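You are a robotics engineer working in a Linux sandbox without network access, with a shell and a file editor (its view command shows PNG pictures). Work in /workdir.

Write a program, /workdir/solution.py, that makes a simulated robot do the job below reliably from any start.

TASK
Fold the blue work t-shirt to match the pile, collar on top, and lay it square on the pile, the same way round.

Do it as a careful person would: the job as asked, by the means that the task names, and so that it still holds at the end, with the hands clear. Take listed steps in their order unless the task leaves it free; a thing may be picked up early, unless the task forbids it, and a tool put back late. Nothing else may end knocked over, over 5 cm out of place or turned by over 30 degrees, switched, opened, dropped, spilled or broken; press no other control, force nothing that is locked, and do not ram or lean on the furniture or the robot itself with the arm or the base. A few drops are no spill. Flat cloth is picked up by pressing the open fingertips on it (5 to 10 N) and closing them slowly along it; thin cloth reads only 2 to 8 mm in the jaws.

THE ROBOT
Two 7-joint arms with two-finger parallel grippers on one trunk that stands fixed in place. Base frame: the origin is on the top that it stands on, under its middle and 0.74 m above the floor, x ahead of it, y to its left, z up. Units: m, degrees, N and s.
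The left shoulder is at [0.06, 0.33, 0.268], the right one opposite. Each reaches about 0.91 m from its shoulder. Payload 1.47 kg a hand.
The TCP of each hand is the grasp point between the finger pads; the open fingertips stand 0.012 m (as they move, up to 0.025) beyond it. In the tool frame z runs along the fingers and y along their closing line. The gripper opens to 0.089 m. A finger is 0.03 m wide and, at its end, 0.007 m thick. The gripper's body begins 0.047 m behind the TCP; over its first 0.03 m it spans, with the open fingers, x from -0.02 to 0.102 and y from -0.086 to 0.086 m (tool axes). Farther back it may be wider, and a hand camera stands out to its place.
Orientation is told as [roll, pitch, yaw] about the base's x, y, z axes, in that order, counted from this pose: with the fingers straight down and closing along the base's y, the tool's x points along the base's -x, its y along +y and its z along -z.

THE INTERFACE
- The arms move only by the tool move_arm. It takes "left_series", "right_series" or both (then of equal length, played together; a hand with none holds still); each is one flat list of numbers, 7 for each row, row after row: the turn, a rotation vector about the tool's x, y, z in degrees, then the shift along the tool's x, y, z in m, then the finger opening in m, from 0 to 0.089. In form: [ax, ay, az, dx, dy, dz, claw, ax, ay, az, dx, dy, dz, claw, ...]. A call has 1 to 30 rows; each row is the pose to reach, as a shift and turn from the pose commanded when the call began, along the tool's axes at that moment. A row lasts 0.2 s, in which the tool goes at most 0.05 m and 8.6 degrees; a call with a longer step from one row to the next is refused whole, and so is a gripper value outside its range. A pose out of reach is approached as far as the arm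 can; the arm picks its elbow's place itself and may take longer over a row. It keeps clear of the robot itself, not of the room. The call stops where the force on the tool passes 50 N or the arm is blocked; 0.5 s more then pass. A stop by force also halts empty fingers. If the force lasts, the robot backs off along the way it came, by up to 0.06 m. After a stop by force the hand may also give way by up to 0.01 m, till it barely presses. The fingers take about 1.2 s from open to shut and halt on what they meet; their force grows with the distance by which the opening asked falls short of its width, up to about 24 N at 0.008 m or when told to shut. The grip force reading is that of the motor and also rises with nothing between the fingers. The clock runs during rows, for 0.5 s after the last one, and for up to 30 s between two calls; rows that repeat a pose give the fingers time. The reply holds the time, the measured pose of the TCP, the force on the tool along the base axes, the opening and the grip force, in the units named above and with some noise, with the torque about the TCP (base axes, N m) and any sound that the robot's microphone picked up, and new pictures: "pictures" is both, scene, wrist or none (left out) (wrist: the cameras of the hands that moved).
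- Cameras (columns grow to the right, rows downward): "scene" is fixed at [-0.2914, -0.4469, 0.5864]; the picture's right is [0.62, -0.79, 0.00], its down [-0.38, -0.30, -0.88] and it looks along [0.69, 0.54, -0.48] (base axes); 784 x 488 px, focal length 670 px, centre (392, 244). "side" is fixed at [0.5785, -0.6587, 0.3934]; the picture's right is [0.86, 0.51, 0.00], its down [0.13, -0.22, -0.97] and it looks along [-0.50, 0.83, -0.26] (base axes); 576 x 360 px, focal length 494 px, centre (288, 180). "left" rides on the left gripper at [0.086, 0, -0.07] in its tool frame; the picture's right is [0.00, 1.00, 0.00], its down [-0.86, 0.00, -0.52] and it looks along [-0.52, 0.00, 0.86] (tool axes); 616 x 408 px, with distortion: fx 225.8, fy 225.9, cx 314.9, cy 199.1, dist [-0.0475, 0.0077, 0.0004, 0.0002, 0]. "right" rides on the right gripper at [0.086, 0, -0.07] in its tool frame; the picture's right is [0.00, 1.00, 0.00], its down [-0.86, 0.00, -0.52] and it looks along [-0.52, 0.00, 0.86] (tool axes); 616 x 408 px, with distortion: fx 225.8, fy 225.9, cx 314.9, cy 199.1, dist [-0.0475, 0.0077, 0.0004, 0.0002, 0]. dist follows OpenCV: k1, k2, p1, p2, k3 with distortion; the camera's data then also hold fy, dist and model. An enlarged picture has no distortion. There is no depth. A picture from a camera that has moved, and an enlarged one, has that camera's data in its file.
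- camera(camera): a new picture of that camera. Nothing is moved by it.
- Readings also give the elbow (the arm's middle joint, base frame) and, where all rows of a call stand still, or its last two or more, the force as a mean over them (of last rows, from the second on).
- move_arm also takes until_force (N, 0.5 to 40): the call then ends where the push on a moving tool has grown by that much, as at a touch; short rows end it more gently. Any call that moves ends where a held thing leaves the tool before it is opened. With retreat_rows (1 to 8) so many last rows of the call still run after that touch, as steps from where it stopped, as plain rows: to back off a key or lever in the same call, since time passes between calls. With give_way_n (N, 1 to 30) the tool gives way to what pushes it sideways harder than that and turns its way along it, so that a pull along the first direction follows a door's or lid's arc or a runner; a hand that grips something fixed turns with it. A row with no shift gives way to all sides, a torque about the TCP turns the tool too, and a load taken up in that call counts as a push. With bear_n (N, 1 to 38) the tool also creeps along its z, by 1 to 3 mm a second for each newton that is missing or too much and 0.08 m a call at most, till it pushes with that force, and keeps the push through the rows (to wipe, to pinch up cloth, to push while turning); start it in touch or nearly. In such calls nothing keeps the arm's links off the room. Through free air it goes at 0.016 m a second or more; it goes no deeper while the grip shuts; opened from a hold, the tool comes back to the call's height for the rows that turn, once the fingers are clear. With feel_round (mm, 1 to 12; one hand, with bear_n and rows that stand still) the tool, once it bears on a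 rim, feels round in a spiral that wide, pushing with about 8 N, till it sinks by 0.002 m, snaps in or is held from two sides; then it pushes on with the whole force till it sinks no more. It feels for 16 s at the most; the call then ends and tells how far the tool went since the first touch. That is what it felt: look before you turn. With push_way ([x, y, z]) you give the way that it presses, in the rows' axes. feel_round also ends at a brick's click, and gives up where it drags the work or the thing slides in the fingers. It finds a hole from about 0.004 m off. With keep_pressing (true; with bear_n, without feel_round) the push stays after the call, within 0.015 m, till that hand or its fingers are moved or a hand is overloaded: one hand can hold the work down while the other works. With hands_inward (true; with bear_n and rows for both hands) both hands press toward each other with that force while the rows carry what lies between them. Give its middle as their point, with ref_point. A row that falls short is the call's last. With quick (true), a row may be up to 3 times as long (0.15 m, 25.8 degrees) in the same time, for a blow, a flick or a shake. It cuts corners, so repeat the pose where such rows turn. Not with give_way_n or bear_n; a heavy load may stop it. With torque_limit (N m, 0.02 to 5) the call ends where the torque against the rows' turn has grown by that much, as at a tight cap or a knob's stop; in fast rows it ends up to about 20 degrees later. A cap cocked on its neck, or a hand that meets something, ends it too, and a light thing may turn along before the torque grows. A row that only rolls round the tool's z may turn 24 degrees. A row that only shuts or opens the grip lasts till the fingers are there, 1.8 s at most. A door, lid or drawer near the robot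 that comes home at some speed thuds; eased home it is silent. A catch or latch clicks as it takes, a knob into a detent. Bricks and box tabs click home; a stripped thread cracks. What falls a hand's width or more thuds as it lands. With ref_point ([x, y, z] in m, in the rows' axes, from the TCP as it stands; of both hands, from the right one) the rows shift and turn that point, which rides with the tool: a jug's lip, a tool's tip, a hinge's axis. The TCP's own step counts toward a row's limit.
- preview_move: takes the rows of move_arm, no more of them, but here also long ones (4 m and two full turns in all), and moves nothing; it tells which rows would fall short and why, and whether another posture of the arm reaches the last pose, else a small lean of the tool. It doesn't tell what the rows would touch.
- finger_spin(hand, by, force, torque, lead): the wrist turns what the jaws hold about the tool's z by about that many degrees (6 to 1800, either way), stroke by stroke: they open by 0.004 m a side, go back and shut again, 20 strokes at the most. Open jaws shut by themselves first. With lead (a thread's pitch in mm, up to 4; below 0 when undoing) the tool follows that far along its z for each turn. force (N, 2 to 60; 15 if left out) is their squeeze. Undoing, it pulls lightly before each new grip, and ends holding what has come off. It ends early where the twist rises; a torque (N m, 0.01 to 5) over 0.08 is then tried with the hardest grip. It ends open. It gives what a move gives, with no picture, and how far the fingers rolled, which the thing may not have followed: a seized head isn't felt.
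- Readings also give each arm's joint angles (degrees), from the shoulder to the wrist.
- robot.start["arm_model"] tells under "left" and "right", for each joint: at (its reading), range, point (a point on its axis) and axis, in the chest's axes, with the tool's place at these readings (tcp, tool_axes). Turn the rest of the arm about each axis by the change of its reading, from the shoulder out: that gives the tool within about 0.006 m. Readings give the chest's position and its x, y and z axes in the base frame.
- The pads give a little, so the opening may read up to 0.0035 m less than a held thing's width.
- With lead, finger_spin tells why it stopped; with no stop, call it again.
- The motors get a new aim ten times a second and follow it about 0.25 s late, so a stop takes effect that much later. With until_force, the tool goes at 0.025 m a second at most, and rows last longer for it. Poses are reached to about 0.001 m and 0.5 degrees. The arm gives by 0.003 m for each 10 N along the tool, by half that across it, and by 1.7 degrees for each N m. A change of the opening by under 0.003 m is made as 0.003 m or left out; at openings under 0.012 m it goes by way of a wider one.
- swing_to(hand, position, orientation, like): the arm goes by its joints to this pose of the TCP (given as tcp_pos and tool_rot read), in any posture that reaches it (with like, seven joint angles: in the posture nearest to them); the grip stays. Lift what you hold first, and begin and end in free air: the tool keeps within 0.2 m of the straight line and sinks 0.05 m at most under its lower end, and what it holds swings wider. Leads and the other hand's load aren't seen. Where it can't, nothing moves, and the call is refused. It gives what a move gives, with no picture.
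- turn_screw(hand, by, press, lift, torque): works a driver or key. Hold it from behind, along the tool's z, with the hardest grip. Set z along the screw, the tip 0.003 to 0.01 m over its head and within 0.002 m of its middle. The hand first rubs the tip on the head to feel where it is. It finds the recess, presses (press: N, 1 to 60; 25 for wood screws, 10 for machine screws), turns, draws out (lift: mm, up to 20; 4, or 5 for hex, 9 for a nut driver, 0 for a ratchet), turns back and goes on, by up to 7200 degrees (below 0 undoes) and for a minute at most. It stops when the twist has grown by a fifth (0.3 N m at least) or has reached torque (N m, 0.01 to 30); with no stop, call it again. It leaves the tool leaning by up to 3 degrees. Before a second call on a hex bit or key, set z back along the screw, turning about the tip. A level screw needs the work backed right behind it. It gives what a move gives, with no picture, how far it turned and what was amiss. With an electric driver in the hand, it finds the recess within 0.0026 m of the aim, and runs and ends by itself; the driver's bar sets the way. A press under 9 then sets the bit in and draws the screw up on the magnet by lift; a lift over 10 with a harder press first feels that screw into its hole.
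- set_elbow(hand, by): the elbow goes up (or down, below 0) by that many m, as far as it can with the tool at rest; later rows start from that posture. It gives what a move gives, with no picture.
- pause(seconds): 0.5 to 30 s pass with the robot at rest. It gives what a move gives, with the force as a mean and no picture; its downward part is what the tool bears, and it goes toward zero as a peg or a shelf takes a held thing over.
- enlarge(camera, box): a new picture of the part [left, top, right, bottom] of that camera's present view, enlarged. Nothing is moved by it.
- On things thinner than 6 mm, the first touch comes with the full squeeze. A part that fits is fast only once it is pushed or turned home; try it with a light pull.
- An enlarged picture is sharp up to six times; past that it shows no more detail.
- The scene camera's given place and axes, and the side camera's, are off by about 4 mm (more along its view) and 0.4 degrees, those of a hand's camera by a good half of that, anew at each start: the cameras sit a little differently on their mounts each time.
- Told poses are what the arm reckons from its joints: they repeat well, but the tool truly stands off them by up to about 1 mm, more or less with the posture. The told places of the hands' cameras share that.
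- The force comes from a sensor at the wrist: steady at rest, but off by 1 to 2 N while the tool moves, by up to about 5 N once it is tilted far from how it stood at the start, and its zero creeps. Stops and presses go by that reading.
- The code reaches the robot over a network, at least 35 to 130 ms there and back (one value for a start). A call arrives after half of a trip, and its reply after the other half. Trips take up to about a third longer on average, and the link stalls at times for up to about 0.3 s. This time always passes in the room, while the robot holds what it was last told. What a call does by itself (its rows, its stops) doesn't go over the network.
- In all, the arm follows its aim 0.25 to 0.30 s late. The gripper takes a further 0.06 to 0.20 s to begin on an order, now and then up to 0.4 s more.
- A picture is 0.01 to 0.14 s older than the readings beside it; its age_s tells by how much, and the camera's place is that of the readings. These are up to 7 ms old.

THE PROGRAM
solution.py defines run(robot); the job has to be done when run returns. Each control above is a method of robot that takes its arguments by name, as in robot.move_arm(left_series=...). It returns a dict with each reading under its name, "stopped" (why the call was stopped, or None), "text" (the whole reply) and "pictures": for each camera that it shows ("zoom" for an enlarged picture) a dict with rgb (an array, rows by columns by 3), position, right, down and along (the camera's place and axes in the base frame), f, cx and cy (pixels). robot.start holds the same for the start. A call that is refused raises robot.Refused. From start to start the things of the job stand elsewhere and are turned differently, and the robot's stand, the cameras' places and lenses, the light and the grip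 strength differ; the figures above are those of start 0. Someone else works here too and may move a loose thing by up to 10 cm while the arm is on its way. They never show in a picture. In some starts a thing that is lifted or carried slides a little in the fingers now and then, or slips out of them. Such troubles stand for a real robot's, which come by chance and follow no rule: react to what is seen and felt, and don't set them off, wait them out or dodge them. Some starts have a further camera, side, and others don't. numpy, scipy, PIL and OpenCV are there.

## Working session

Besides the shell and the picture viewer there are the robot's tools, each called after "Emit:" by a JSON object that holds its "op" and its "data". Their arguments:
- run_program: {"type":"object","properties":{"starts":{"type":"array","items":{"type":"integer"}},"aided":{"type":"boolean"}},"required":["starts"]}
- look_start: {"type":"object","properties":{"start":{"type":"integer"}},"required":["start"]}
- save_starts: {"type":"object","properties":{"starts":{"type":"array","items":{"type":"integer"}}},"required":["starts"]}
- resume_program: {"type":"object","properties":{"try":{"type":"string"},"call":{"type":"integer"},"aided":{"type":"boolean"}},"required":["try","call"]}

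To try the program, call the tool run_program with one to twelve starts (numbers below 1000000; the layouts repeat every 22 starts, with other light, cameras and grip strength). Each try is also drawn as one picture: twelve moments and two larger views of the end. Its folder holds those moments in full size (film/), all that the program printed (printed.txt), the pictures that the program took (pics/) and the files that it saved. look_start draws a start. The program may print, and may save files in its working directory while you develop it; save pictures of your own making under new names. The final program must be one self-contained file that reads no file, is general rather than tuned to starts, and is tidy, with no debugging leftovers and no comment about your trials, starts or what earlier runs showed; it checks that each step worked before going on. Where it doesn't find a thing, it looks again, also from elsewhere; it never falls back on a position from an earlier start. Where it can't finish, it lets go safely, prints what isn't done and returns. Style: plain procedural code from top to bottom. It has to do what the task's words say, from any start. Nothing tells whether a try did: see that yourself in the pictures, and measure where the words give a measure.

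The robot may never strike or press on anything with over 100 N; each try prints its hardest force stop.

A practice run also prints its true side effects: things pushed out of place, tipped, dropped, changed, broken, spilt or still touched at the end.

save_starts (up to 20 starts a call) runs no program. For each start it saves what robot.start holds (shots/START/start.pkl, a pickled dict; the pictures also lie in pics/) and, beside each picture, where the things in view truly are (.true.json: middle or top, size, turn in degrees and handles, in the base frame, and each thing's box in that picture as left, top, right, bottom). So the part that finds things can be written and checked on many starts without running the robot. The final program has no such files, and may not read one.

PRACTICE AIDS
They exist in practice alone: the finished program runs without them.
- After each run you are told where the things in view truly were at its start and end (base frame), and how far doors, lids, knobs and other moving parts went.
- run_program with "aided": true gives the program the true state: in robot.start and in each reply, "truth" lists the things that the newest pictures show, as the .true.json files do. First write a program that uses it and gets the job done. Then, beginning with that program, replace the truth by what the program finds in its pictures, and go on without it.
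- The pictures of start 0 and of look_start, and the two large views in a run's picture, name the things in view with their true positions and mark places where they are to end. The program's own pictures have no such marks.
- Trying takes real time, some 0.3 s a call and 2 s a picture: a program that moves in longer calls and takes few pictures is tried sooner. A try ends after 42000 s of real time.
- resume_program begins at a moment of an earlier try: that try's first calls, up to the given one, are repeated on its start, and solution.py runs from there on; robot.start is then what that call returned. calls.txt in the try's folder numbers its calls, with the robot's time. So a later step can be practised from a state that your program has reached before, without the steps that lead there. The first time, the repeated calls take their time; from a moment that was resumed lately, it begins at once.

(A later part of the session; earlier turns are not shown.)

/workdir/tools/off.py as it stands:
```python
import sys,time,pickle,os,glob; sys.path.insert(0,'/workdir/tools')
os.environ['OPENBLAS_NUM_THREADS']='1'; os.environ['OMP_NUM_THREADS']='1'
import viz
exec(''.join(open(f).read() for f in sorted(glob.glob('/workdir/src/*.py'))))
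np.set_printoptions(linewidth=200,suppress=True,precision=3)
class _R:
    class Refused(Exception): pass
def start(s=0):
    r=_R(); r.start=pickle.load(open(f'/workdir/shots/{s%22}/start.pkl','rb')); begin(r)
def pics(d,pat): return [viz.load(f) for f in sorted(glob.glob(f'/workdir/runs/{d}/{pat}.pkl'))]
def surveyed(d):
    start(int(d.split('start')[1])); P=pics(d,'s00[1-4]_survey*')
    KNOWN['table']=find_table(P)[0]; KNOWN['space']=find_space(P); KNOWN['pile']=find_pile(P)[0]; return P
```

```bash
cd /workdir && cat src/b_plan.py
```

```text
# ---------------------------------------------------------------- planning for the arms

# The robot as balls. Those of the left arm: the joint they ride on, their place from it
# with all joints at zero, and their radius. The right arm is its mirror image.
ARM_BALLS = np.array([
    [0, .005, .012, 0, .057], [1, 0, -.07, 0, .064], [1, .005, -.07, .1, .064], [1, 0, 0, .11, .053],
    [1, 0, 0, .19, .05], [2, .047, -.028, 0, .055], [3, 0, .072, -.005, .056], [3, -.071, .062, .076, .057],
    [3, -.08, 0, .08, .055], [3, -.075, 0, .15, .051], [4, 0, .01, -.13, .042], [4, 0, .053, -.07, .036],
    [4, 0, .048, 0, .047], [5, 0, -.013, 0, .047], [5, -.076, 0, -.005, .045], [5, -.076, 0, .06, .045],
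    [6, 0, 0, .035, .05], [6, 0, .035, .087, .03], [6, 0, -.035, .087, .03], [6, -.05, 0, .03, .015],
    [6, -.088, 0, .075, .022], [6, .045, 0, .045, .027], [6, 0, 0, .14, .02]])
RIDES_ON, RADII = ARM_BALLS[:, 0].astype(int), ARM_BALLS[:, 4]
STAND_BALLS = np.array([[.06, y, z, .062] for y in (.33, -.33) for z in (.03, .1, .17)]
                       + [[0, 0, .04, .055], [.05, 0, .1, .04], [-.05, 0, .1, .055]]
                       + [[.018 - .24 * z, 0, z, .027] for z in np.arange(.16, .85, .05)]
                       + [[-.18, y, .85, .05] for y in (.045, -.045)])
MARGIN = 0.018

# How firmly an aim holds a hand to its place, to level fingertips, to its twist, to its lean
# and to its distance from the other hand.
EXACT = (300, 60, 60, 60, 0)
PASSING = (300, 0, 0, 30, 0)
PINCHING = (500, 60, 30, 3, 0)
PLUCKING = (300, 60, 1.5, 3, 0)
LAYING = (200, 3, 6, 1, 500)
CARRYING = (50, 1, 3.5, 0.7, 500)
LEAVING = (30, 1, 2, 0.7, 0)


def aim(tip, facing, firmness, lean=0.0):
    """A hand's aim: its fingertips' place, the bearing of its camera side and its lean that way."""
    return np.array([*tip, facing, lean, *firmness], float)


def aimed_axes(aims):
    turns = np.stack([aims[..., 3], -aims[..., 4]], -1).reshape(-1, 2)
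    axes = Rotation.from_euler("ZY", turns, degrees=True).as_matrix() * [1, -1, -1]
    return axes.reshape(aims.shape[:-1] + (3, 3))


def arm_chain(side, angles):
    """Joint places, the links' turns, fingertip and tool axes of one arm for rows of joint angles."""
    model = KNOWN["arms"][side]
    turn, shift = np.tile(np.eye(3), (len(angles), 1, 1)), KNOWN["chest"]
    places, turns = [], []
    for axis, point, change in zip(model["axis"], model["point"], (angles - model["at"]).T):
        places.append(turn @ point + shift)
        turn = turn @ Rotation.from_rotvec(np.outer(change, axis), degrees=True).as_matrix()
        turns.append(turn)
        shift = places[-1] - turn @ point
    tool = turn @ model["tool_axes"].T
    return np.stack(places, 1), np.stack(turns, 1), turn @ model["tcp"] + shift + FINGERTIP * tool[:, :, 2], tool


def held_point(tip, tool):
    """Held cloth hangs from a place a little behind the tips of leaning fingers, toward their upper edge."""
    return tip + np.concatenate([-0.014 * tool[..., :2, 2], 0.005 * tool[..., 2:, 0] ** 2], -1)


def overlap(balls, radii, others, other_radii):
    """How deep each ball lies in the others."""
    squares = ((balls ** 2).sum(-1)[..., None] + (others ** 2).sum(-1)[..., None, :]
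               - 2 * balls @ np.swapaxes(others, -1, -2))
    depths = np.maximum(radii[:, None] + other_radii - np.sqrt(np.abs(squares)), 0)
    return np.sqrt(np.einsum("...i,...i", depths, depths))


def faults(postures, aims, caution):
    """All that is amiss with each posture of both arms: missed aims, joint limits and lack of room.

    The caution tells how many times the usual margin is kept.
    """
    wanted, margin = aimed_axes(aims), caution * MARGIN
    terms, both, tips = [], [], []
    for side in (0, 1):
        angles, firmness = postures[:, side], aims[:, side, 5:]
        places, turns, tip, tool = arm_chain(side, angles)
        tip, askew = held_point(tip, tool), tool - wanted[:, side]
        terms += [firmness[:, :1] * (tip - aims[:, side, :3]), firmness[:, 1:2] * askew[:, 2:, 1],
                  firmness[:, 2:3] * askew[:, :2, 1], firmness[:, 3:4] * askew[:, :, 2]]
        low, high = KNOWN["arms"][side]["range"].T + min(caution, 1) * np.array([[8, 8, 8, 38, 8, 8, 8], [-8] * 7])
        terms += [0.5 * (angles - np.clip(angles, low, high)), 0.004 * min(caution, 1) * angles[:, [2, 4]]]
        balls = places[:, RIDES_ON] + np.einsum("nbij,bj->nbi", turns[:, RIDES_ON], KNOWN["arms"][side]["balls"])
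        off_pile = np.hypot(np.maximum(outside(KNOWN["pile"], FOLDED + 0.03, balls), 0),
                            np.maximum(balls[..., 2] - PILE_HEIGHT, 0))
        terms += [100 * np.maximum(RADII + 0.8 * margin - np.minimum(balls[..., 2], off_pile), 0),
                  170 * np.maximum(RADII[4:] + margin - looked_up(KNOWN["space"], balls[:, 4:]), 0),
                  130 * overlap(balls[:, 4:], RADII[4:] + 1.4 * margin, STAND_BALLS[:, :3], STAND_BALLS[:, 3]),
                  150 * overlap(balls[:, 11:], RADII[11:] + min(margin, MARGIN), balls[:, :5], RADII[:5])]
        both.append(balls)
        tips.append(tip)
    stretch = np.linalg.norm(tips[0] - tips[1], axis=1) - np.linalg.norm(aims[:, 0, :3] - aims[:, 1, :3], axis=1)
    padded = RADII + margin * np.where(RIDES_ON < 6, 0.8, 0.5)
    return np.concatenate(terms + [(aims[:, :, 9].min(1) * stretch)[:, None], 130 * overlap(both[0], padded, both[1], padded)], 1)


def effects(side, angles):
    """How each joint of an arm shifts the fingertip and turns the tool, for rows of joint angles."""
    places, turns, tip, _ = arm_chain(side, angles)
    axes = np.einsum("nkij,kj->nki", turns, KNOWN["arms"][side]["axis"])
    return np.concatenate([np.cross(axes, tip[:, None] - places), axes], 2)


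def step_weights(postures, stiffness):
    """The cost of the steps between postures, as a quadratic form.

    Rows move an arm by the least change of its joints, so a step that swings the elbow about a
    resting tool cannot be had and weighs heavily.
    """
    count = len(postures) - 1
    blocks = np.zeros((count, 2, 7, count, 2, 7))
    for side in (0, 1):
        for step, idle in enumerate(np.linalg.svd(effects(side, halved(postures)[1::2, side]))[0][:, :, 6]):
            blocks[step, side, :, step, side] = stiffness[0] * np.eye(7) + stiffness[1] * np.outer(idle, idle)
    steps = np.kron(np.diff(np.eye(count + 1), axis=0), np.eye(14))
    return steps.T @ blocks.reshape(14 * count, -1) @ steps


def halved(run):
    """A run of aims or postures with a further one in the middle of each step."""
    return np.insert(run, range(1, len(run)), (run[1:] + run[:-1]) / 2, 0)


def solve(aims, postures, rounds=25, movable=True, stiffness=(4e-4, 0.06), caution=1):
    """Improve a run of postures toward a run of aims by damped least squares; gives cost and postures.

    Halfway between two postures only the room counts.
    """
    def cost_of(run):
        return (faults(halved(run), aims, caution) ** 2).sum() + run.ravel() @ weights @ run.ravel()

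    count, damping = len(aims), 0.03
    aims = np.insert(aims, range(1, count), 0, 0)
    halving = sparse.kron(halved(np.eye(count)), sparse.eye(14), "csr")
    free = np.repeat(np.broadcast_to(movable, (count, 2)), 7)
    nudges = 0.01 * np.eye(15)[:, 1:].reshape(15, 2, 7)
    for _ in range(rounds):
        weights = step_weights(postures, stiffness)
        nudged = (halved(postures)[:, None] + nudges).reshape(-1, 2, 7)
        terms = faults(nudged, np.repeat(aims, 15, 0), caution).reshape(len(aims), 15, -1)
        slopes = (terms[:, 1:] - terms[:, :1]) / 0.01
        gradient = halving.T @ (slopes @ terms[:, 0, :, None]).ravel() + weights @ postures.ravel()
        curvature = halving.T @ block_diag(*(slopes @ slopes.transpose(0, 2, 1))) @ halving + weights
        curvature = curvature[np.ix_(free, free)]
        cost = cost_of(postures)
        while damping < 1e3:
            better = postures.copy()
            better.ravel()[free] -= np.linalg.solve(curvature + damping * np.eye(free.sum()), gradient[free])
            if cost_of(better) < cost:
                postures, damping = better, damping / 3
                break
            damping *= 5
        else:
            break
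    return cost_of(postures), postures


def first_guess(aims):
    """Postures near the aims, with each elbow straight above its arm."""
    bends = np.array(list(itertools.product(range(-100, 100, 8), range(36, 174, 8), range(-10, 170, 8))))
    samples = np.zeros((len(bends), 7))
    samples[:, [1, 3, 5]] = bends
    postures = np.zeros((len(aims), 2, 7))
    for side in (0, 1):
        places, _, tip, tool = arm_chain(side, samples)
        way = aims[:, side, :2] - places[0, 0, :2]
        misses = np.hypot(tip[:, 0] - places[0, 0, 0] - np.linalg.norm(way, axis=1)[:, None], tip[:, 2] - aims[:, side, 2:3])
        misses += np.maximum(0.15 - np.hypot(places[:, 4, 0] - places[0, 0, 0], np.maximum(places[:, 4, 2] - 0.3, 0)), 0)
        postures[:, side] = samples[np.argmin(12 * misses + np.abs(tool[:, 0, 2] - 0.15) + tool[:, 2, 2], 1)]
        sense = KNOWN["arms"][side]["axis"][0, 2]
        postures[:, side, 0] = sense * bearing(way)
        postures[:, side, 6] = np.clip(sense * np.unwrap(wrapped(bearing(way) - aims[:, side, 3]), period=360), -165, 165)
    return postures


def tracked(aims, posture):
    """Postures for a run of aims, each found from the one before, and the first from a posture near it."""
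    run = [solve(aims[[0, 0]], np.array([posture] * 2), 6)[1][0]]
    for step in zip(aims, aims[1:]):
        run.append(solve(np.array(step), np.array([run[-1]] * 2), 4, [[False], [True]])[1][1])
    return np.array(run)


def drift(run):
    """How far the joints would stray from a run of postures when rows lead the hands through its poses."""
    reached, rows = run[:-1].copy(), 16
    for side in (0, 1):
        _, _, tips, tools = arm_chain(side, run[:, side])
        turns = Rotation.from_matrix(tools[1:] @ tools[:-1].transpose(0, 2, 1)).as_rotvec()
        steps = np.c_[np.diff(tips, axis=0), turns][:, None] / rows
        for _ in range(rows):
            reached[:, side] += np.degrees(steps @ np.linalg.pinv(effects(side, reached[:, side])))[:, 0]
    return np.abs(np.cumsum(reached - run[1:], 0)).max()


def crowding(run, caution):
    """The worst lack of room anywhere along a run of postures."""
    run = halved(halved(run))
    return (faults(run, np.zeros((len(run), 2, 10)), caution) ** 2).sum(1).max()
```

```bash
cd /workdir && cat src/d_see.py; cat dev/log.py; cat tools/build.sh
```

```text
# ---------------------------------------------------------------- seeing

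BLUE = 0.15


def seen_at(picture, values, places, height):
    """Values over a hand's picture, read at places of that height; NaN out of view and behind the open jaws."""
    rays = np.concatenate([places, np.full(places.shape[:-1] + (1,), height)], -1) - picture["position"]
    depth = np.maximum(rays @ picture["along"], 1e-3)
    x, y = np.clip(rays @ picture["right"] / depth, -2.5, 2.5), np.clip(rays @ picture["down"] / depth, -1.5, 1.5)
    hidden = (y > 0.74) | ((y > 0.16) & (np.abs(x) > 0.3) & (np.abs(x) < 0.55 + 1.4 * y))
    k1, k2, p1, p2, k3 = picture.get("dist", [0] * 5)
    square = x * x + y * y
    scale = 1 + square * (k1 + square * (k2 + square * k3))
    column = picture["cx"] + picture["f"] * (x * scale + 2 * p1 * x * y + p2 * (square + 2 * x * x))
    row = picture["cy"] + picture.get("fy", picture["f"]) * (y * scale + p1 * (square + 2 * y * y) + 2 * p2 * x * y)
    read = ndimage.map_coordinates(values, [row - 0.5, column - 0.5], order=1, cval=np.nan)
    return np.where(hidden, np.nan, read)


def blueness(picture, places, height):
    red, _, blue = np.moveaxis(picture["rgb"].astype(float), 2, 0)
    return seen_at(picture, (blue - red) / (blue + red + 20), places, height)


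def blend(pictures, layers, places):
    """One map from a map per picture, each counting most straight under its camera; zero where none sees."""
    weights = np.array([np.isfinite(layer) / (0.05 + ((places - picture["position"][:2]) ** 2).sum(-1)) ** 3
                        for picture, layer in zip(pictures, layers)])
    return (weights * np.nan_to_num(layers)).sum(0) / np.maximum(weights.sum(0), 1e-9)


def blue_map(pictures, places, height):
    return blend(pictures, [blueness(picture, places, height) for picture in pictures], places)


def depth_in(area):
    """How far each cell lies inside an area; below zero outside it."""
    return (ndimage.distance_transform_edt(area) - ndimage.distance_transform_edt(~area)) * CELL


def best_rectangle(scores, size):
    """The frame of the rectangle of that size that gathers the most of a map over the grid, and its mean."""
    def best_at(angle):
        frame = np.array([0.3, 0.0, angle])
        cells = np.float32((from_frame(frame, patch) - GRID[0, 0]) / CELL)
        means = cv2.blur(cv2.remap(smooth, cells[..., 1], cells[..., 0], cv2.INTER_LINEAR), window,
                         borderType=cv2.BORDER_CONSTANT)
        return means.max(), *from_frame(frame, patch[means >= means.max() - 1e-4].mean(0)), angle

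    step = 0.005
    smooth = cv2.GaussianBlur(np.float32(scores), (0, 0), 1.5)
    patch = np.stack(np.meshgrid(*[np.arange(-1.1, 1.1, step)] * 2, indexing="ij"), -1)
    window = tuple(int(side / step) // 2 * 2 + 1 for side in size[::-1])
    rough = max(best_at(angle) for angle in range(0, 180, 2))[3]
    mean, *frame = max(best_at(angle) for angle in rough + np.arange(-2, 2.1, 0.5))
    return np.array(frame), mean


def find_table(pictures):
    """The table is the rectangle across whose edges the warm colour of the wood falls off most."""
    slopes = []
    for picture in pictures:
        tint = blueness(picture, GRID, 0.0)
        slope = np.gradient(ndimage.gaussian_filter(np.where(tint > BLUE, np.nan, tint), 2), CELL)
        slopes.append(slope / np.hypot(np.hypot(*slope), 3.0))
    outflow = sum(np.gradient(blend(pictures, [slope[axis] for slope in slopes], GRID), CELL, axis=axis)
                  for axis in (0, 1))
    frame, mean = best_rectangle(outflow, TABLE)
    return frame, mean * TABLE.prod() / (2 * TABLE.sum())


def find_space(pictures):
    """How far each cell lies inside the space for the arms: the table, the robot's place and where grainy floor shows."""
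    table = outside(KNOWN["table"], TABLE, GRID)
    clear = table < 0.02
    for picture in pictures:
        light = np.log(picture["rgb"].sum(-1) + 30.0)
        grain = ndimage.median_filter(np.abs(ndimage.gaussian_laplace(light, 1.2))[::2, ::2], 7)
        grain = seen_at(picture, cv2.resize(grain, light.shape[::-1]), GRID, 0.0)
        clear |= grain > 1.25 * np.nanmedian(grain[table < 0])
    clear = ndimage.gaussian_filter(clear * 1.0, 0.015 / CELL) > 0.5
    own = np.all(np.abs(GRID) < (0.22, 0.48), -1)
    free = (table < 0) | own | (depth_in(clear) > 0.075)
    return ndimage.gaussian_filter(depth_in(free), 3)


def find_pile(pictures):
    """The pile is the blue rectangle; its frame points to the collar, away from the lettering."""
    tint = blue_map(pictures, GRID, PILE_HEIGHT - 0.01)
    frame, filled = best_rectangle(ndimage.binary_fill_holes(tint > BLUE), FOLDED)
    inner = outside(frame, FOLDED, GRID) < -0.045
    printed = inner & (tint < 0.7 * np.median(tint[inner]))
    if printed.sum() < 50:
        return frame, 0.0
    if to_frame(frame, GRID[printed])[:, 0].mean() > 0:
        frame[2] = wrapped(frame[2] + 180)
    return frame, filled


def find_shirt(pictures, height):
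    """The cells that the shirt covers: the largest blue patch on the table beside the pile, if there is one."""
    tint = blue_map(pictures, GRID, height)
    tint[(outside(KNOWN["table"], TABLE, GRID) > 0.04) | (outside(KNOWN["pile"], FOLDED, GRID) < 0.025)] = 0
    patches, count = ndimage.label(ndimage.binary_opening(tint > BLUE, iterations=2))
    areas = np.bincount(patches.ravel())[1:] * CELL ** 2
    if not count or areas.max() < 0.02:
        return None
    return ndimage.binary_fill_holes(patches == 1 + areas.argmax())


def farthest(cloth, angle):
    """The point of the shirt that lies farthest toward a bearing."""
    points = GRID[cloth]
    reach = points @ heading(angle)
    return points[reach > reach.max() - CELL].mean(0)


def far_ends(cloth, bearings):
    """Places just inside the two ends of the shirt, along that one of some bearings in which it is longest."""
    points = GRID[cloth]
    angle = max(bearings, key=lambda angle: np.ptp(points @ heading(angle)))
    ends = [farthest(cloth, angle), farthest(cloth, angle + 180)]
    return np.array([points[np.linalg.norm(points - end, axis=1) < 0.048].mean(0) for end in ends])


def hem_corners(cloth, angle):
    """The corners of a hem that lies toward a bearing: the one to the left of that way, then the other."""
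    return np.array([farthest(cloth, angle + 32), farthest(cloth, angle - 32)])


def find_neck(cloth, angle):
    """The frame between the tips of a collar that lies toward a bearing, and how far the outline there is off its shape."""
    shape = mirrored([(-0.017, 0.02), (-0.011, 0.05), (-0.001, 0.074), (-0.013, 0.095), (-0.023, 0.12), (-0.036, 0.15)])
    middle = GRID[cloth].mean(0)
    tries = np.mgrid[-0.04:0.02:0.002, -0.1:0.1:0.002, -24:25:2].reshape(3, -1).T
    tries[:, 0] += (farthest(cloth, angle) - middle) @ heading(angle)
    frames = np.c_[from_frame((*middle, angle), tries), angle + tries[:, 2]]
    misfits = np.abs(looked_up(depth_in(cloth), from_frame(frames[:, None], shape))).mean(1)
    return frames[misfits.argmin()], misfits.min()


def edge_along(cloth, start, angle):
    """Where the shirt ends, going from a place on it toward a bearing."""
    ray = start + np.arange(0, 0.5, 0.001)[:, None] * heading(angle)
    return ray[np.argmax(looked_up(cloth * 1.0, ray) < 0.5)]


def emblem_shows(pictures, places):
    """Whether the yellow emblem of the shirt's front shows at any of some places on the cloth."""
    return np.sum(blue_map(pictures, places, 0.005) < 0) > 12


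def find_print(pictures, area, height):
    """The frame of the chest print within an area: the middle of its lettering, pointing to the yellow emblem."""
    tint = blue_map(pictures, GRID[area], height)
    places, pale = GRID[area][tint < 0.72 * np.median(tint)], tint[tint < 0.72 * np.median(tint)]
    if len(places) < 200 or pale.min() > -0.05:
        return None
    emblem = np.median(places[pale < pale.min() / 2], 0)
    letters = places[np.linalg.norm(places - emblem, axis=1) > 0.045]
    counts = [(np.sum(np.abs((letters - emblem) @ heading(angle) + 0.058) < 0.014), angle) for angle in range(360)]
    letters = letters[np.abs((letters - emblem) @ heading(max(counts)[1]) + 0.058) < 0.02]
    if len(letters) < 100:
        return None
    across = np.linalg.svd(letters - letters.mean(0), full_matrices=False)[2][1]
    frame = np.array([*letters.mean(0), bearing(across * np.sign(across @ (emblem - letters.mean(0))))])
    frame[:2] = from_frame(frame, (0, np.percentile(to_frame(frame, letters)[:, 1], [2, 98]).mean()))
    return frame




# ================= development wrapper
import builtins, pickle, time, traceback
DEV = {"n": 0, "calls": 0, "step": ""}
np.set_printoptions(linewidth=200, suppress=True, precision=3)

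def log(*a):
    with open("log.txt", "a") as f:
        builtins.print("[%d %.0f]" % (DEV["calls"], KNOWN["reply"]["time"]), *a, file=f)

def keep(p, name, truth=None):
    DEV["n"] += 1
    q = dict(p); q["truth"] = truth; q["rgb"] = cv2.imencode(".png", p["rgb"])[1]
    q["known"] = {k: KNOWN.get(k) for k in ("table", "pile")}
    pickle.dump(q, open("s%03d_%s_%s.pkl" % (DEV["n"], DEV["step"], name), "wb"))

_call = call
def call(control, **a):
    try:
        r = _call(control, **a)
    except Exception as e:
        DEV["calls"] += 1
        log("REFUSED", control, a.get("hand"), np.round(a.get("like", 0)), str(e)[:300]); raise
    DEV["calls"] += 1
    if r.get("stopped"): log("  stop", r["stopped"][:60]) if "until_force" in a else log("STOPPED", control, r["stopped"], *readings("joint angles").round())
    for k in r:
        if "reach" in k or "short" in k: log("  !!", control, k, str(r[k])[:400])
        if "sound" in k and r[k]: log("  sound", r[k])
    if control in ("camera", "enlarge"):
        for k, p in r["pictures"].items():
            keep(p, DEV.get("tag", "") + k + ("T" if p["position"][2] > 0.53 and k in HANDS and KNOWN["jaws"].min() > .08 else ""), r.get("truth"))
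    return r

def snap(tag):
    DEV["tag"] = tag + "_"
    for c in DEV["cams"]: call("camera", camera=c)
    DEV["tag"] = ""

def wrap(name, before=None, after=None):
    f = globals()[name]
    def g(*a, **k):
        if before: before(*a, **k)
        t = time.process_time(); r = f(*a, **k); DEV["dt"] = time.process_time() - t
        if after: after(r, *a, **k)
        return r
    g.__name__ = name; g.__doc__ = f.__doc__
    globals()[name] = g

def _tips(): return np.array([p + FINGERTIP * R[:, 2] for p, R in map(pose_now, (0, 1))])

def _followed(r, postures, sides=(0, 1), *a, **k):
    if not len(postures): return
    want = np.array([arm_chain(i, postures[-1:, i])[2][0] for i in (0, 1)])
    log(" at", *_tips(), "err", np.linalg.norm(_tips() - want, axis=1), "dq", np.abs(readings("joint angles") - postures[-1]).max(1).round(), "w", readings("gripper_width") * 1000, "F", np.linalg.norm(readings("ft_force"), axis=1).round())
    if KNOWN["jaws"].min() < 0.01 and 0.21 < _tips()[0, 2] < 0.36: snap("z%02d" % (100 * _tips()[0, 2]))
wrap("follow", after=_followed)
wrap("pinch", after=lambda r, *a, **k: log(" pinched", *_tips(), readings("gripper_width") * 1000))
wrap("ranked", after=lambda r, routes, tries, keep=4: keep > 2 and log(" plans", len(routes), "%.1fs" % DEV["dt"], [round(p['cost']) for p in r], "price %.0f" % r[0]['price'], r[0]['frame']))
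for _n in ("find_table", "find_pile", "find_print", "far_ends", "hem_corners", "find_neck", "shortfall", "emblem_shows"):
    wrap(_n, after=lambda r, *a, _n=_n, **k: log(" ", _n, str(r).replace("\n", "")))

def zoom(cam, centre, size, tag):
    p = _call("camera", camera=cam)["pictures"][cam]; DEV["calls"] += 1
    r = np.array(centre) - p["position"]; d = r @ p["along"]
    x, y = r @ p["right"] / d, r @ p["down"] / d; k = p.get("dist", [0, 0]); q = x * x + y * y; s = 1 + q * (k[0] + q * k[1])
    u, v, h = p["cx"] + p["f"] * x * s, p["cy"] + p["f"] * y * s, p["f"] * size / d; H, W = p["rgb"].shape[:2]
    box = [int(max(u - h, 0)), int(max(v - h, 0)), int(min(u + h, W)), int(min(v + h, H))]
    if d > 0 and box[2] - box[0] > 30 and box[3] - box[1] > 30:
        DEV["tag"] = tag + cam + "_"; call("enlarge", camera=cam, box=box); DEV["tag"] = ""

def _packed(r, *a):
    log("  pack off", to_frame(KNOWN["pile"], r), wrapped(r[2] - KNOWN["pile"][2]))
    for cam in list(HANDS) + DEV["cams"]: zoom(cam, [*KNOWN["pile"][:2], .07], .27, "pack")
wrap("find_pack", after=_packed)
wrap("way_up", after=lambda r, *a, **k: crowding(r, 0.4) > 0.3 and log("  way crowded", round(crowding(r, 0.4), 1), round(crowding(r, 0), 1)))
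def _lean(): return np.array([np.degrees(np.arccos(-pose_now(i)[1][2, 2])) for i in (0, 1)]).round()
def _spread(): return np.linalg.norm(np.subtract(*[held_point(p + FINGERTIP * R[:, 2], R) for p, R in map(pose_now, (0, 1))]))
def _taut(r, plan):
    log(" taut %.3f -> %.3f" % (DEV["slack"], _spread()), "lean", _lean(), "w", readings("gripper_width") * 1000, "dF", np.linalg.norm(readings("ft_force") - DEV["F"], axis=1).round(1)); snap("z%02d" % (100 * _tips()[0, 2]))
wrap("draw_taut", lambda p: DEV.update(slack=_spread(), F=readings("ft_force")), _taut)

def _enter(n):
    def f(*a, **k):
        DEV["step"] = n
        log("==", n, a, "wall %d" % (time.time() - DEV["t0"]))
        pickle.dump(({k: v for k, v in KNOWN.items() if k not in ("robot", "reply", "space", "plan")}, np.float16(KNOWN["space"]), a), open("known_%d.pk" % DEV["calls"], "wb"))
    return f
for _n in [n for n in ("survey", "open_hem", "lay_flat", "fold_sides", "lay_on_pile", "square_up", "recover") if n in globals()]:
    wrap(_n, _enter(_n), lambda r, *a, _n=_n, **k: log("   ->", _n, r))

def print(*a): builtins.print(*a); log("PRINT", *a)
_run = run
def run(robot):
    DEV["t0"] = time.time()
    DEV["cams"] = [c for c in ("scene", "side") if c in robot.start["pictures"]] or ["scene"]
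    KNOWN["reply"] = robot.start
    try:
        globals().get("experiment", _run)(robot)
    except Exception:
        log(traceback.format_exc())
    log("END wall %d" % (time.time() - DEV["t0"]))
cd /workdir; cat src/*.py > /tmp/main.py
if [ "$1" = final ]; then cp /tmp/main.py solution.py; else cat /tmp/main.py dev/log.py $@ > solution.py; fi
python3 -m pyflakes solution.py 2>/dev/null; python3 -c "import solution" && wc -l /tmp/main.py; rm -rf __pycache__
```

```bash
cd /workdir; ls runs 2>/dev/null | tail -30; ls tools dev
```

```text
020_start27
020_start45
020_start46
020_start50
020_start52
020_start60
021_start22
021_start27
021_start29
021_start46
021_start50
021_start60
022_start22
022_start25
022_start27
022_start29
022_start50
022_start60
023_start23
023_start24
023_start30
023_start32
023_start37
023_start39
024_start23
024_start24
024_start25
024_start29
024_start32
024_start37
dev:
base.py
e1.py
e2.py
e3.py
e3_sfold.py
e4.py
e5.py
find_space.py
log.py
truth.pkl
x_cal.py
x_dry.py
x_p4.py

tools:
build.sh
cal.py
cal2.py
draw.py
fake.py
hangs.py
lands.py
last.sh
logs.sh
off.py
orth.py
ov.py
p2dir.py
p4.py
p4plan.py
packs.py
plantest.py
replan.py
sheet.py
strips.py
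sub.py
t1.py
t2.py
t3.py
t4.py
t5.py
tops.py
viz.py
```

```bash
cd /workdir && python3 tools/packs.py '024*' 360 1 && python3 tools/strips.py '024*'
```

```text
stations [-0.39  -0.33  -0.22  -0.112  0.     0.1    0.16 ]
024_24 held [137 132 134 136 136 141 145] pinch  83 w 7.1 
       laid [144 124 128 128 129 126 125] pinch  69 w 7.6 
024_25 held [135 138 136 136 137 143 141] pinch  77 w 7.6 
       laid [144 138 136 137 134 130 127] pinch  81 w 6.8 
024_29 laid [133 133 130 129 129 132 135] pinch  76 w 7.2 
       held [122 134 133 132 138 139 140] pinch  75 w 8.1 
024_32 laid [ 39 140 132 131 129 126 124] pinch  69 w 6.7 
       held [131 129 133 134 140 147 150] pinch  79 w 4.3 THIN
024_37 held [  0 140 133 135 141 151 159] pinch  82 w 7.2 
       laid [  0 127 130 133 134 132 130] pinch  63 w 6.5 
```

View /workdir/view/a.jpg

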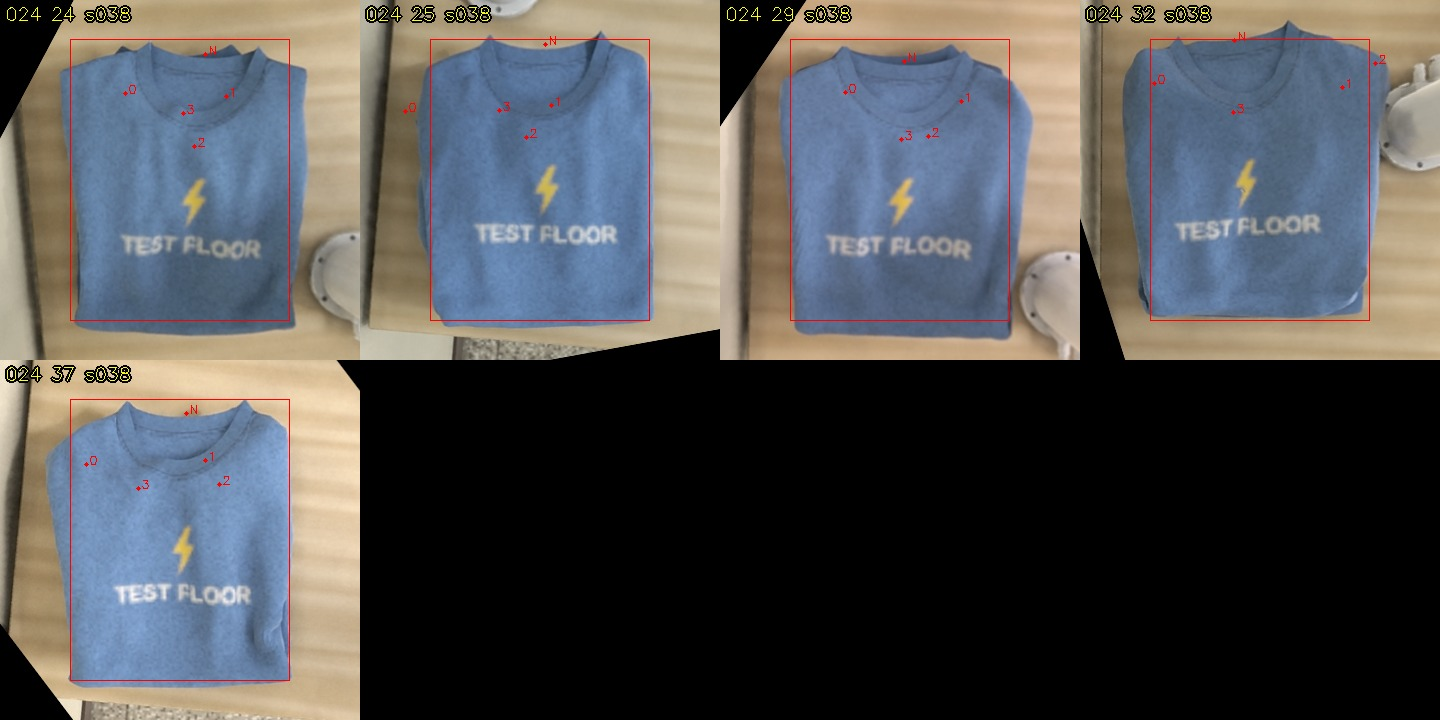

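View /workdir/view/b.jpg

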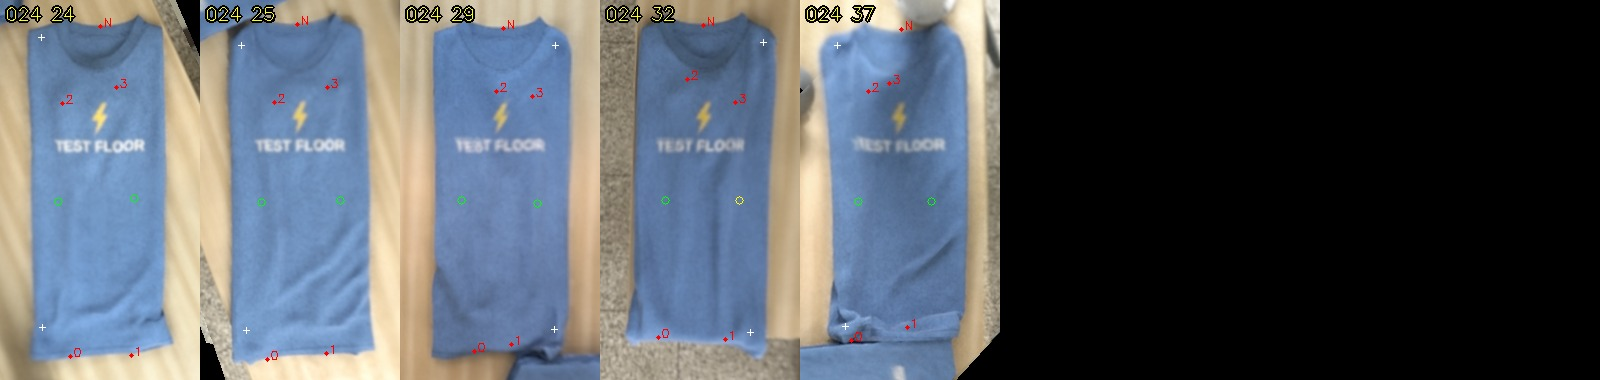

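```bash
cd /workdir && cat tools/packs.py tools/strips.py tools/p4.py
```

```text
# per run: pile before / pack after in the pile's frame, then oblique zooms
exec(open('/workdir/tools/off.py').read())
ims=[]; S=int(sys.argv[2]) if len(sys.argv)>2 else 380; N=int(sys.argv[3]) if len(sys.argv)>3 else 4
def raw(p,U,h):
    r=np.concatenate([U,np.full(U.shape[:-1]+(1,),h)],-1)-p['position']; d=r@p['along']
    return cv2.remap(p['rgb'],np.float32(p['cx']+p['f']*(r@p['right'])/d-.5),np.float32(p['cy']+p.get('fy',p['f'])*(r@p['down'])/d-.5),cv2.INTER_AREA)
for d in sorted(sum([glob.glob('runs/'+p) for p in sys.argv[1].split(',')],[])):
    fs=sorted(glob.glob(d+'/s*pack*zoom.pkl')); groups=[]
    for f in fs:
        n=int(os.path.basename(f)[1:4])
        if not groups or n>last+1: groups.append([])
        groups[-1].append(f); last=n
    if len(sys.argv)>4: groups=groups[-int(sys.argv[4]):]
    for g in groups:
        P=[viz.load(f) for f in g]; pile=P[0]['known']['pile']; P.sort(key=lambda p:np.linalg.norm(p['position'][:2]-pile[:2]))
        res=.46/S; L=np.stack(np.meshgrid(*[np.arange(S)*-res+.23]*2,indexing='ij'),-1)
        im=np.uint8(255*(raw(P[0],from_frame(pile,L),.072)/255)**.75).copy(); px=lambda q:np.int32((.23-np.array(q))/res)[::-1]
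        cv2.rectangle(im,px((.18,.14)),px((-.18,-.14)),(255,0,0),1)
        for t in P[0]['truth'] or []:
            if t['name'].startswith('blue'):
                for k,Q in enumerate(t['own_corners']+[t['neck']]): q=px(to_frame(pile,Q)); cv2.circle(im,q,2,(255,0,0),-1); cv2.putText(im,'0123N'[k],q+[3,0],0,.4,(255,0,0),1)
        row=[viz.label(im,d.split('/')[1].replace('_start',' ')+' '+os.path.basename(g[0])[:4])]
        for p in P[1:N]: s=S/max(p['rgb'].shape[:2]); row.append(np.uint8(255*(cv2.resize(p['rgb'],None,fx=s,fy=s,interpolation=cv2.INTER_AREA)/255)**.75))
        ims+=row+[np.zeros((1,1,3),np.uint8)]*(N-len(row))
viz.tile(ims,N*(4//N),'view/a.jpg')
# strips in the lettering's frame: half widths, pinches; picture in view/b.jpg
exec(open('/workdir/tools/off.py').read())
ims=[]; A=np.array([-.39,-.33,-.22,-.112,0,.1,.16]); print('stations',A)
for d in sorted(sum([glob.glob('runs/'+a) for a in sys.argv[1].split(',')],[])):
    fs=sorted(glob.glob(d+'/s*lay_on_pile_*T.pkl')); pr=[(f,g) for f,g in zip(fs,fs[1:]) if 'leftT' in f and 'rightT' in g]
    if not pr: continue
    P=list(map(viz.load,pr[0])); KNOWN.update(P[0]['known']); c=find_shirt(P,.008); F=find_print(P,depth_in(c)>.02,.012)
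    if F is None: continue
    L=open(d+'/log.txt').read(); num=lambda s:np.array(re.findall(r'-?\d+\.?\d*',s),float)
    m=re.search(r'== lay_on_pile.*?pinched([^\n]*)',L,re.S); v=num(m.group(1)) if m else np.zeros(8); pin=to_frame(F,v[:6].reshape(2,3))
    h=num(re.findall(r'  at ([^\n]*?) err',L[:L.index('== lay_on_pile')])[-1]).reshape(2,3); held=np.sign(to_frame(F,h)[:,1].mean())
    for sg in (1,-1):
        e=[sg*to_frame(F,edge_along(c,from_frame(F,(a,0)),F[2]+90*sg))[1] for a in A]; k=np.argmax(sg*pin[:,1])
        print(d[5:].replace('start','') if sg>0 else ' '*6,'held' if sg==held else 'laid',np.int32(np.round(np.array(e)*1000)),'pinch %3d w %.1f'%(1000*sg*pin[k,1],v[6+k]),'THIN' if 0<v[6+k]<5.2 else '')
    res=.002; U=from_frame(F,np.stack(np.meshgrid(np.arange(.29,-.47,-res),np.arange(.2,-.2,-res),indexing='ij'),-1))
    im=np.dstack([blend(P,[seen_at(p,p['rgb'][...,k]*1.,U,.008) for p in P],U) for k in range(3)]); im=np.uint8(np.clip(255*(im/255)**.8,0,255)).copy()
    px=lambda q:np.int32((np.array([.29,.2])-q)/res)[::-1]
    for t in P[0]['truth'] or P[1]['truth'] or []:
        if t['name'].startswith('blue'):
            for k,Q in enumerate(t['own_corners']+[t['neck']]): q=px(to_frame(F,Q)); cv2.circle(im,q,2,(255,0,0),-1); cv2.putText(im,'0123N'[k],q+[3,0],0,.4,(255,0,0),1)
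    for q,w in zip(pin,v[6:]): cv2.circle(im,px(q),4,(255,255,0) if w<5.2 else (0,255,0),1)
    for q in to_frame(F,h): cv2.drawMarker(im,px(q),(255,255,255),0,7)
    ims.append(viz.label(im,d[5:].replace('_start',' ')))
viz.tile(ims,8,'view/b.jpg')
# truth of neck and hem corners in the pile's frame through P4
exec(open('/workdir/tools/off.py').read())
for d in sorted(sum([glob.glob('runs/'+a) for a in sys.argv[1].split(',')],[])):
    fs=[f for f in sorted(glob.glob(d+'/s*.pkl')) if 'lay_on_pile' in f or 'square' in f]
    if not fs: continue
    P=[pickle.load(open(f,'rb')) for f in fs]
    piles=[t for p in P for t in p['truth'] or [] if t['name'].startswith('folded')]
    if not piles: continue
    t=max(piles,key=lambda t:t['centre'][2]); F=np.array([*t['centre'][:2],t['yaw']+90]); K=P[-1]['known']['pile']
    print(d,'pile',F,'measured off',to_frame(F,K),round(wrapped(K[2]-F[2]),1)); last=None
    for f,p in zip(fs,P):
        for t in p['truth'] or []:
            if t['name'].startswith('blue') and ('_z' in f or 'square' in f):
                g=lambda q:np.round(np.r_[to_frame(F,np.array(q)),q[2]]*1000).astype(int)
                row=np.array([g(t['neck']),g(t['centre']),*map(g,t['own_corners'][:2])])
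                if last is None or np.abs(row-last).max()>4: print('  ',f.split('/')[-1][5:-4].replace('lay_on_pile_','')[:14].ljust(14),'N',row[0],'C',row[1],'hem',row[2],row[3])
                last=row; T=t
    if last is not None: print('   corners',*[g(q)[:2] for q in T['corners']],'top',T['top_z'])
```

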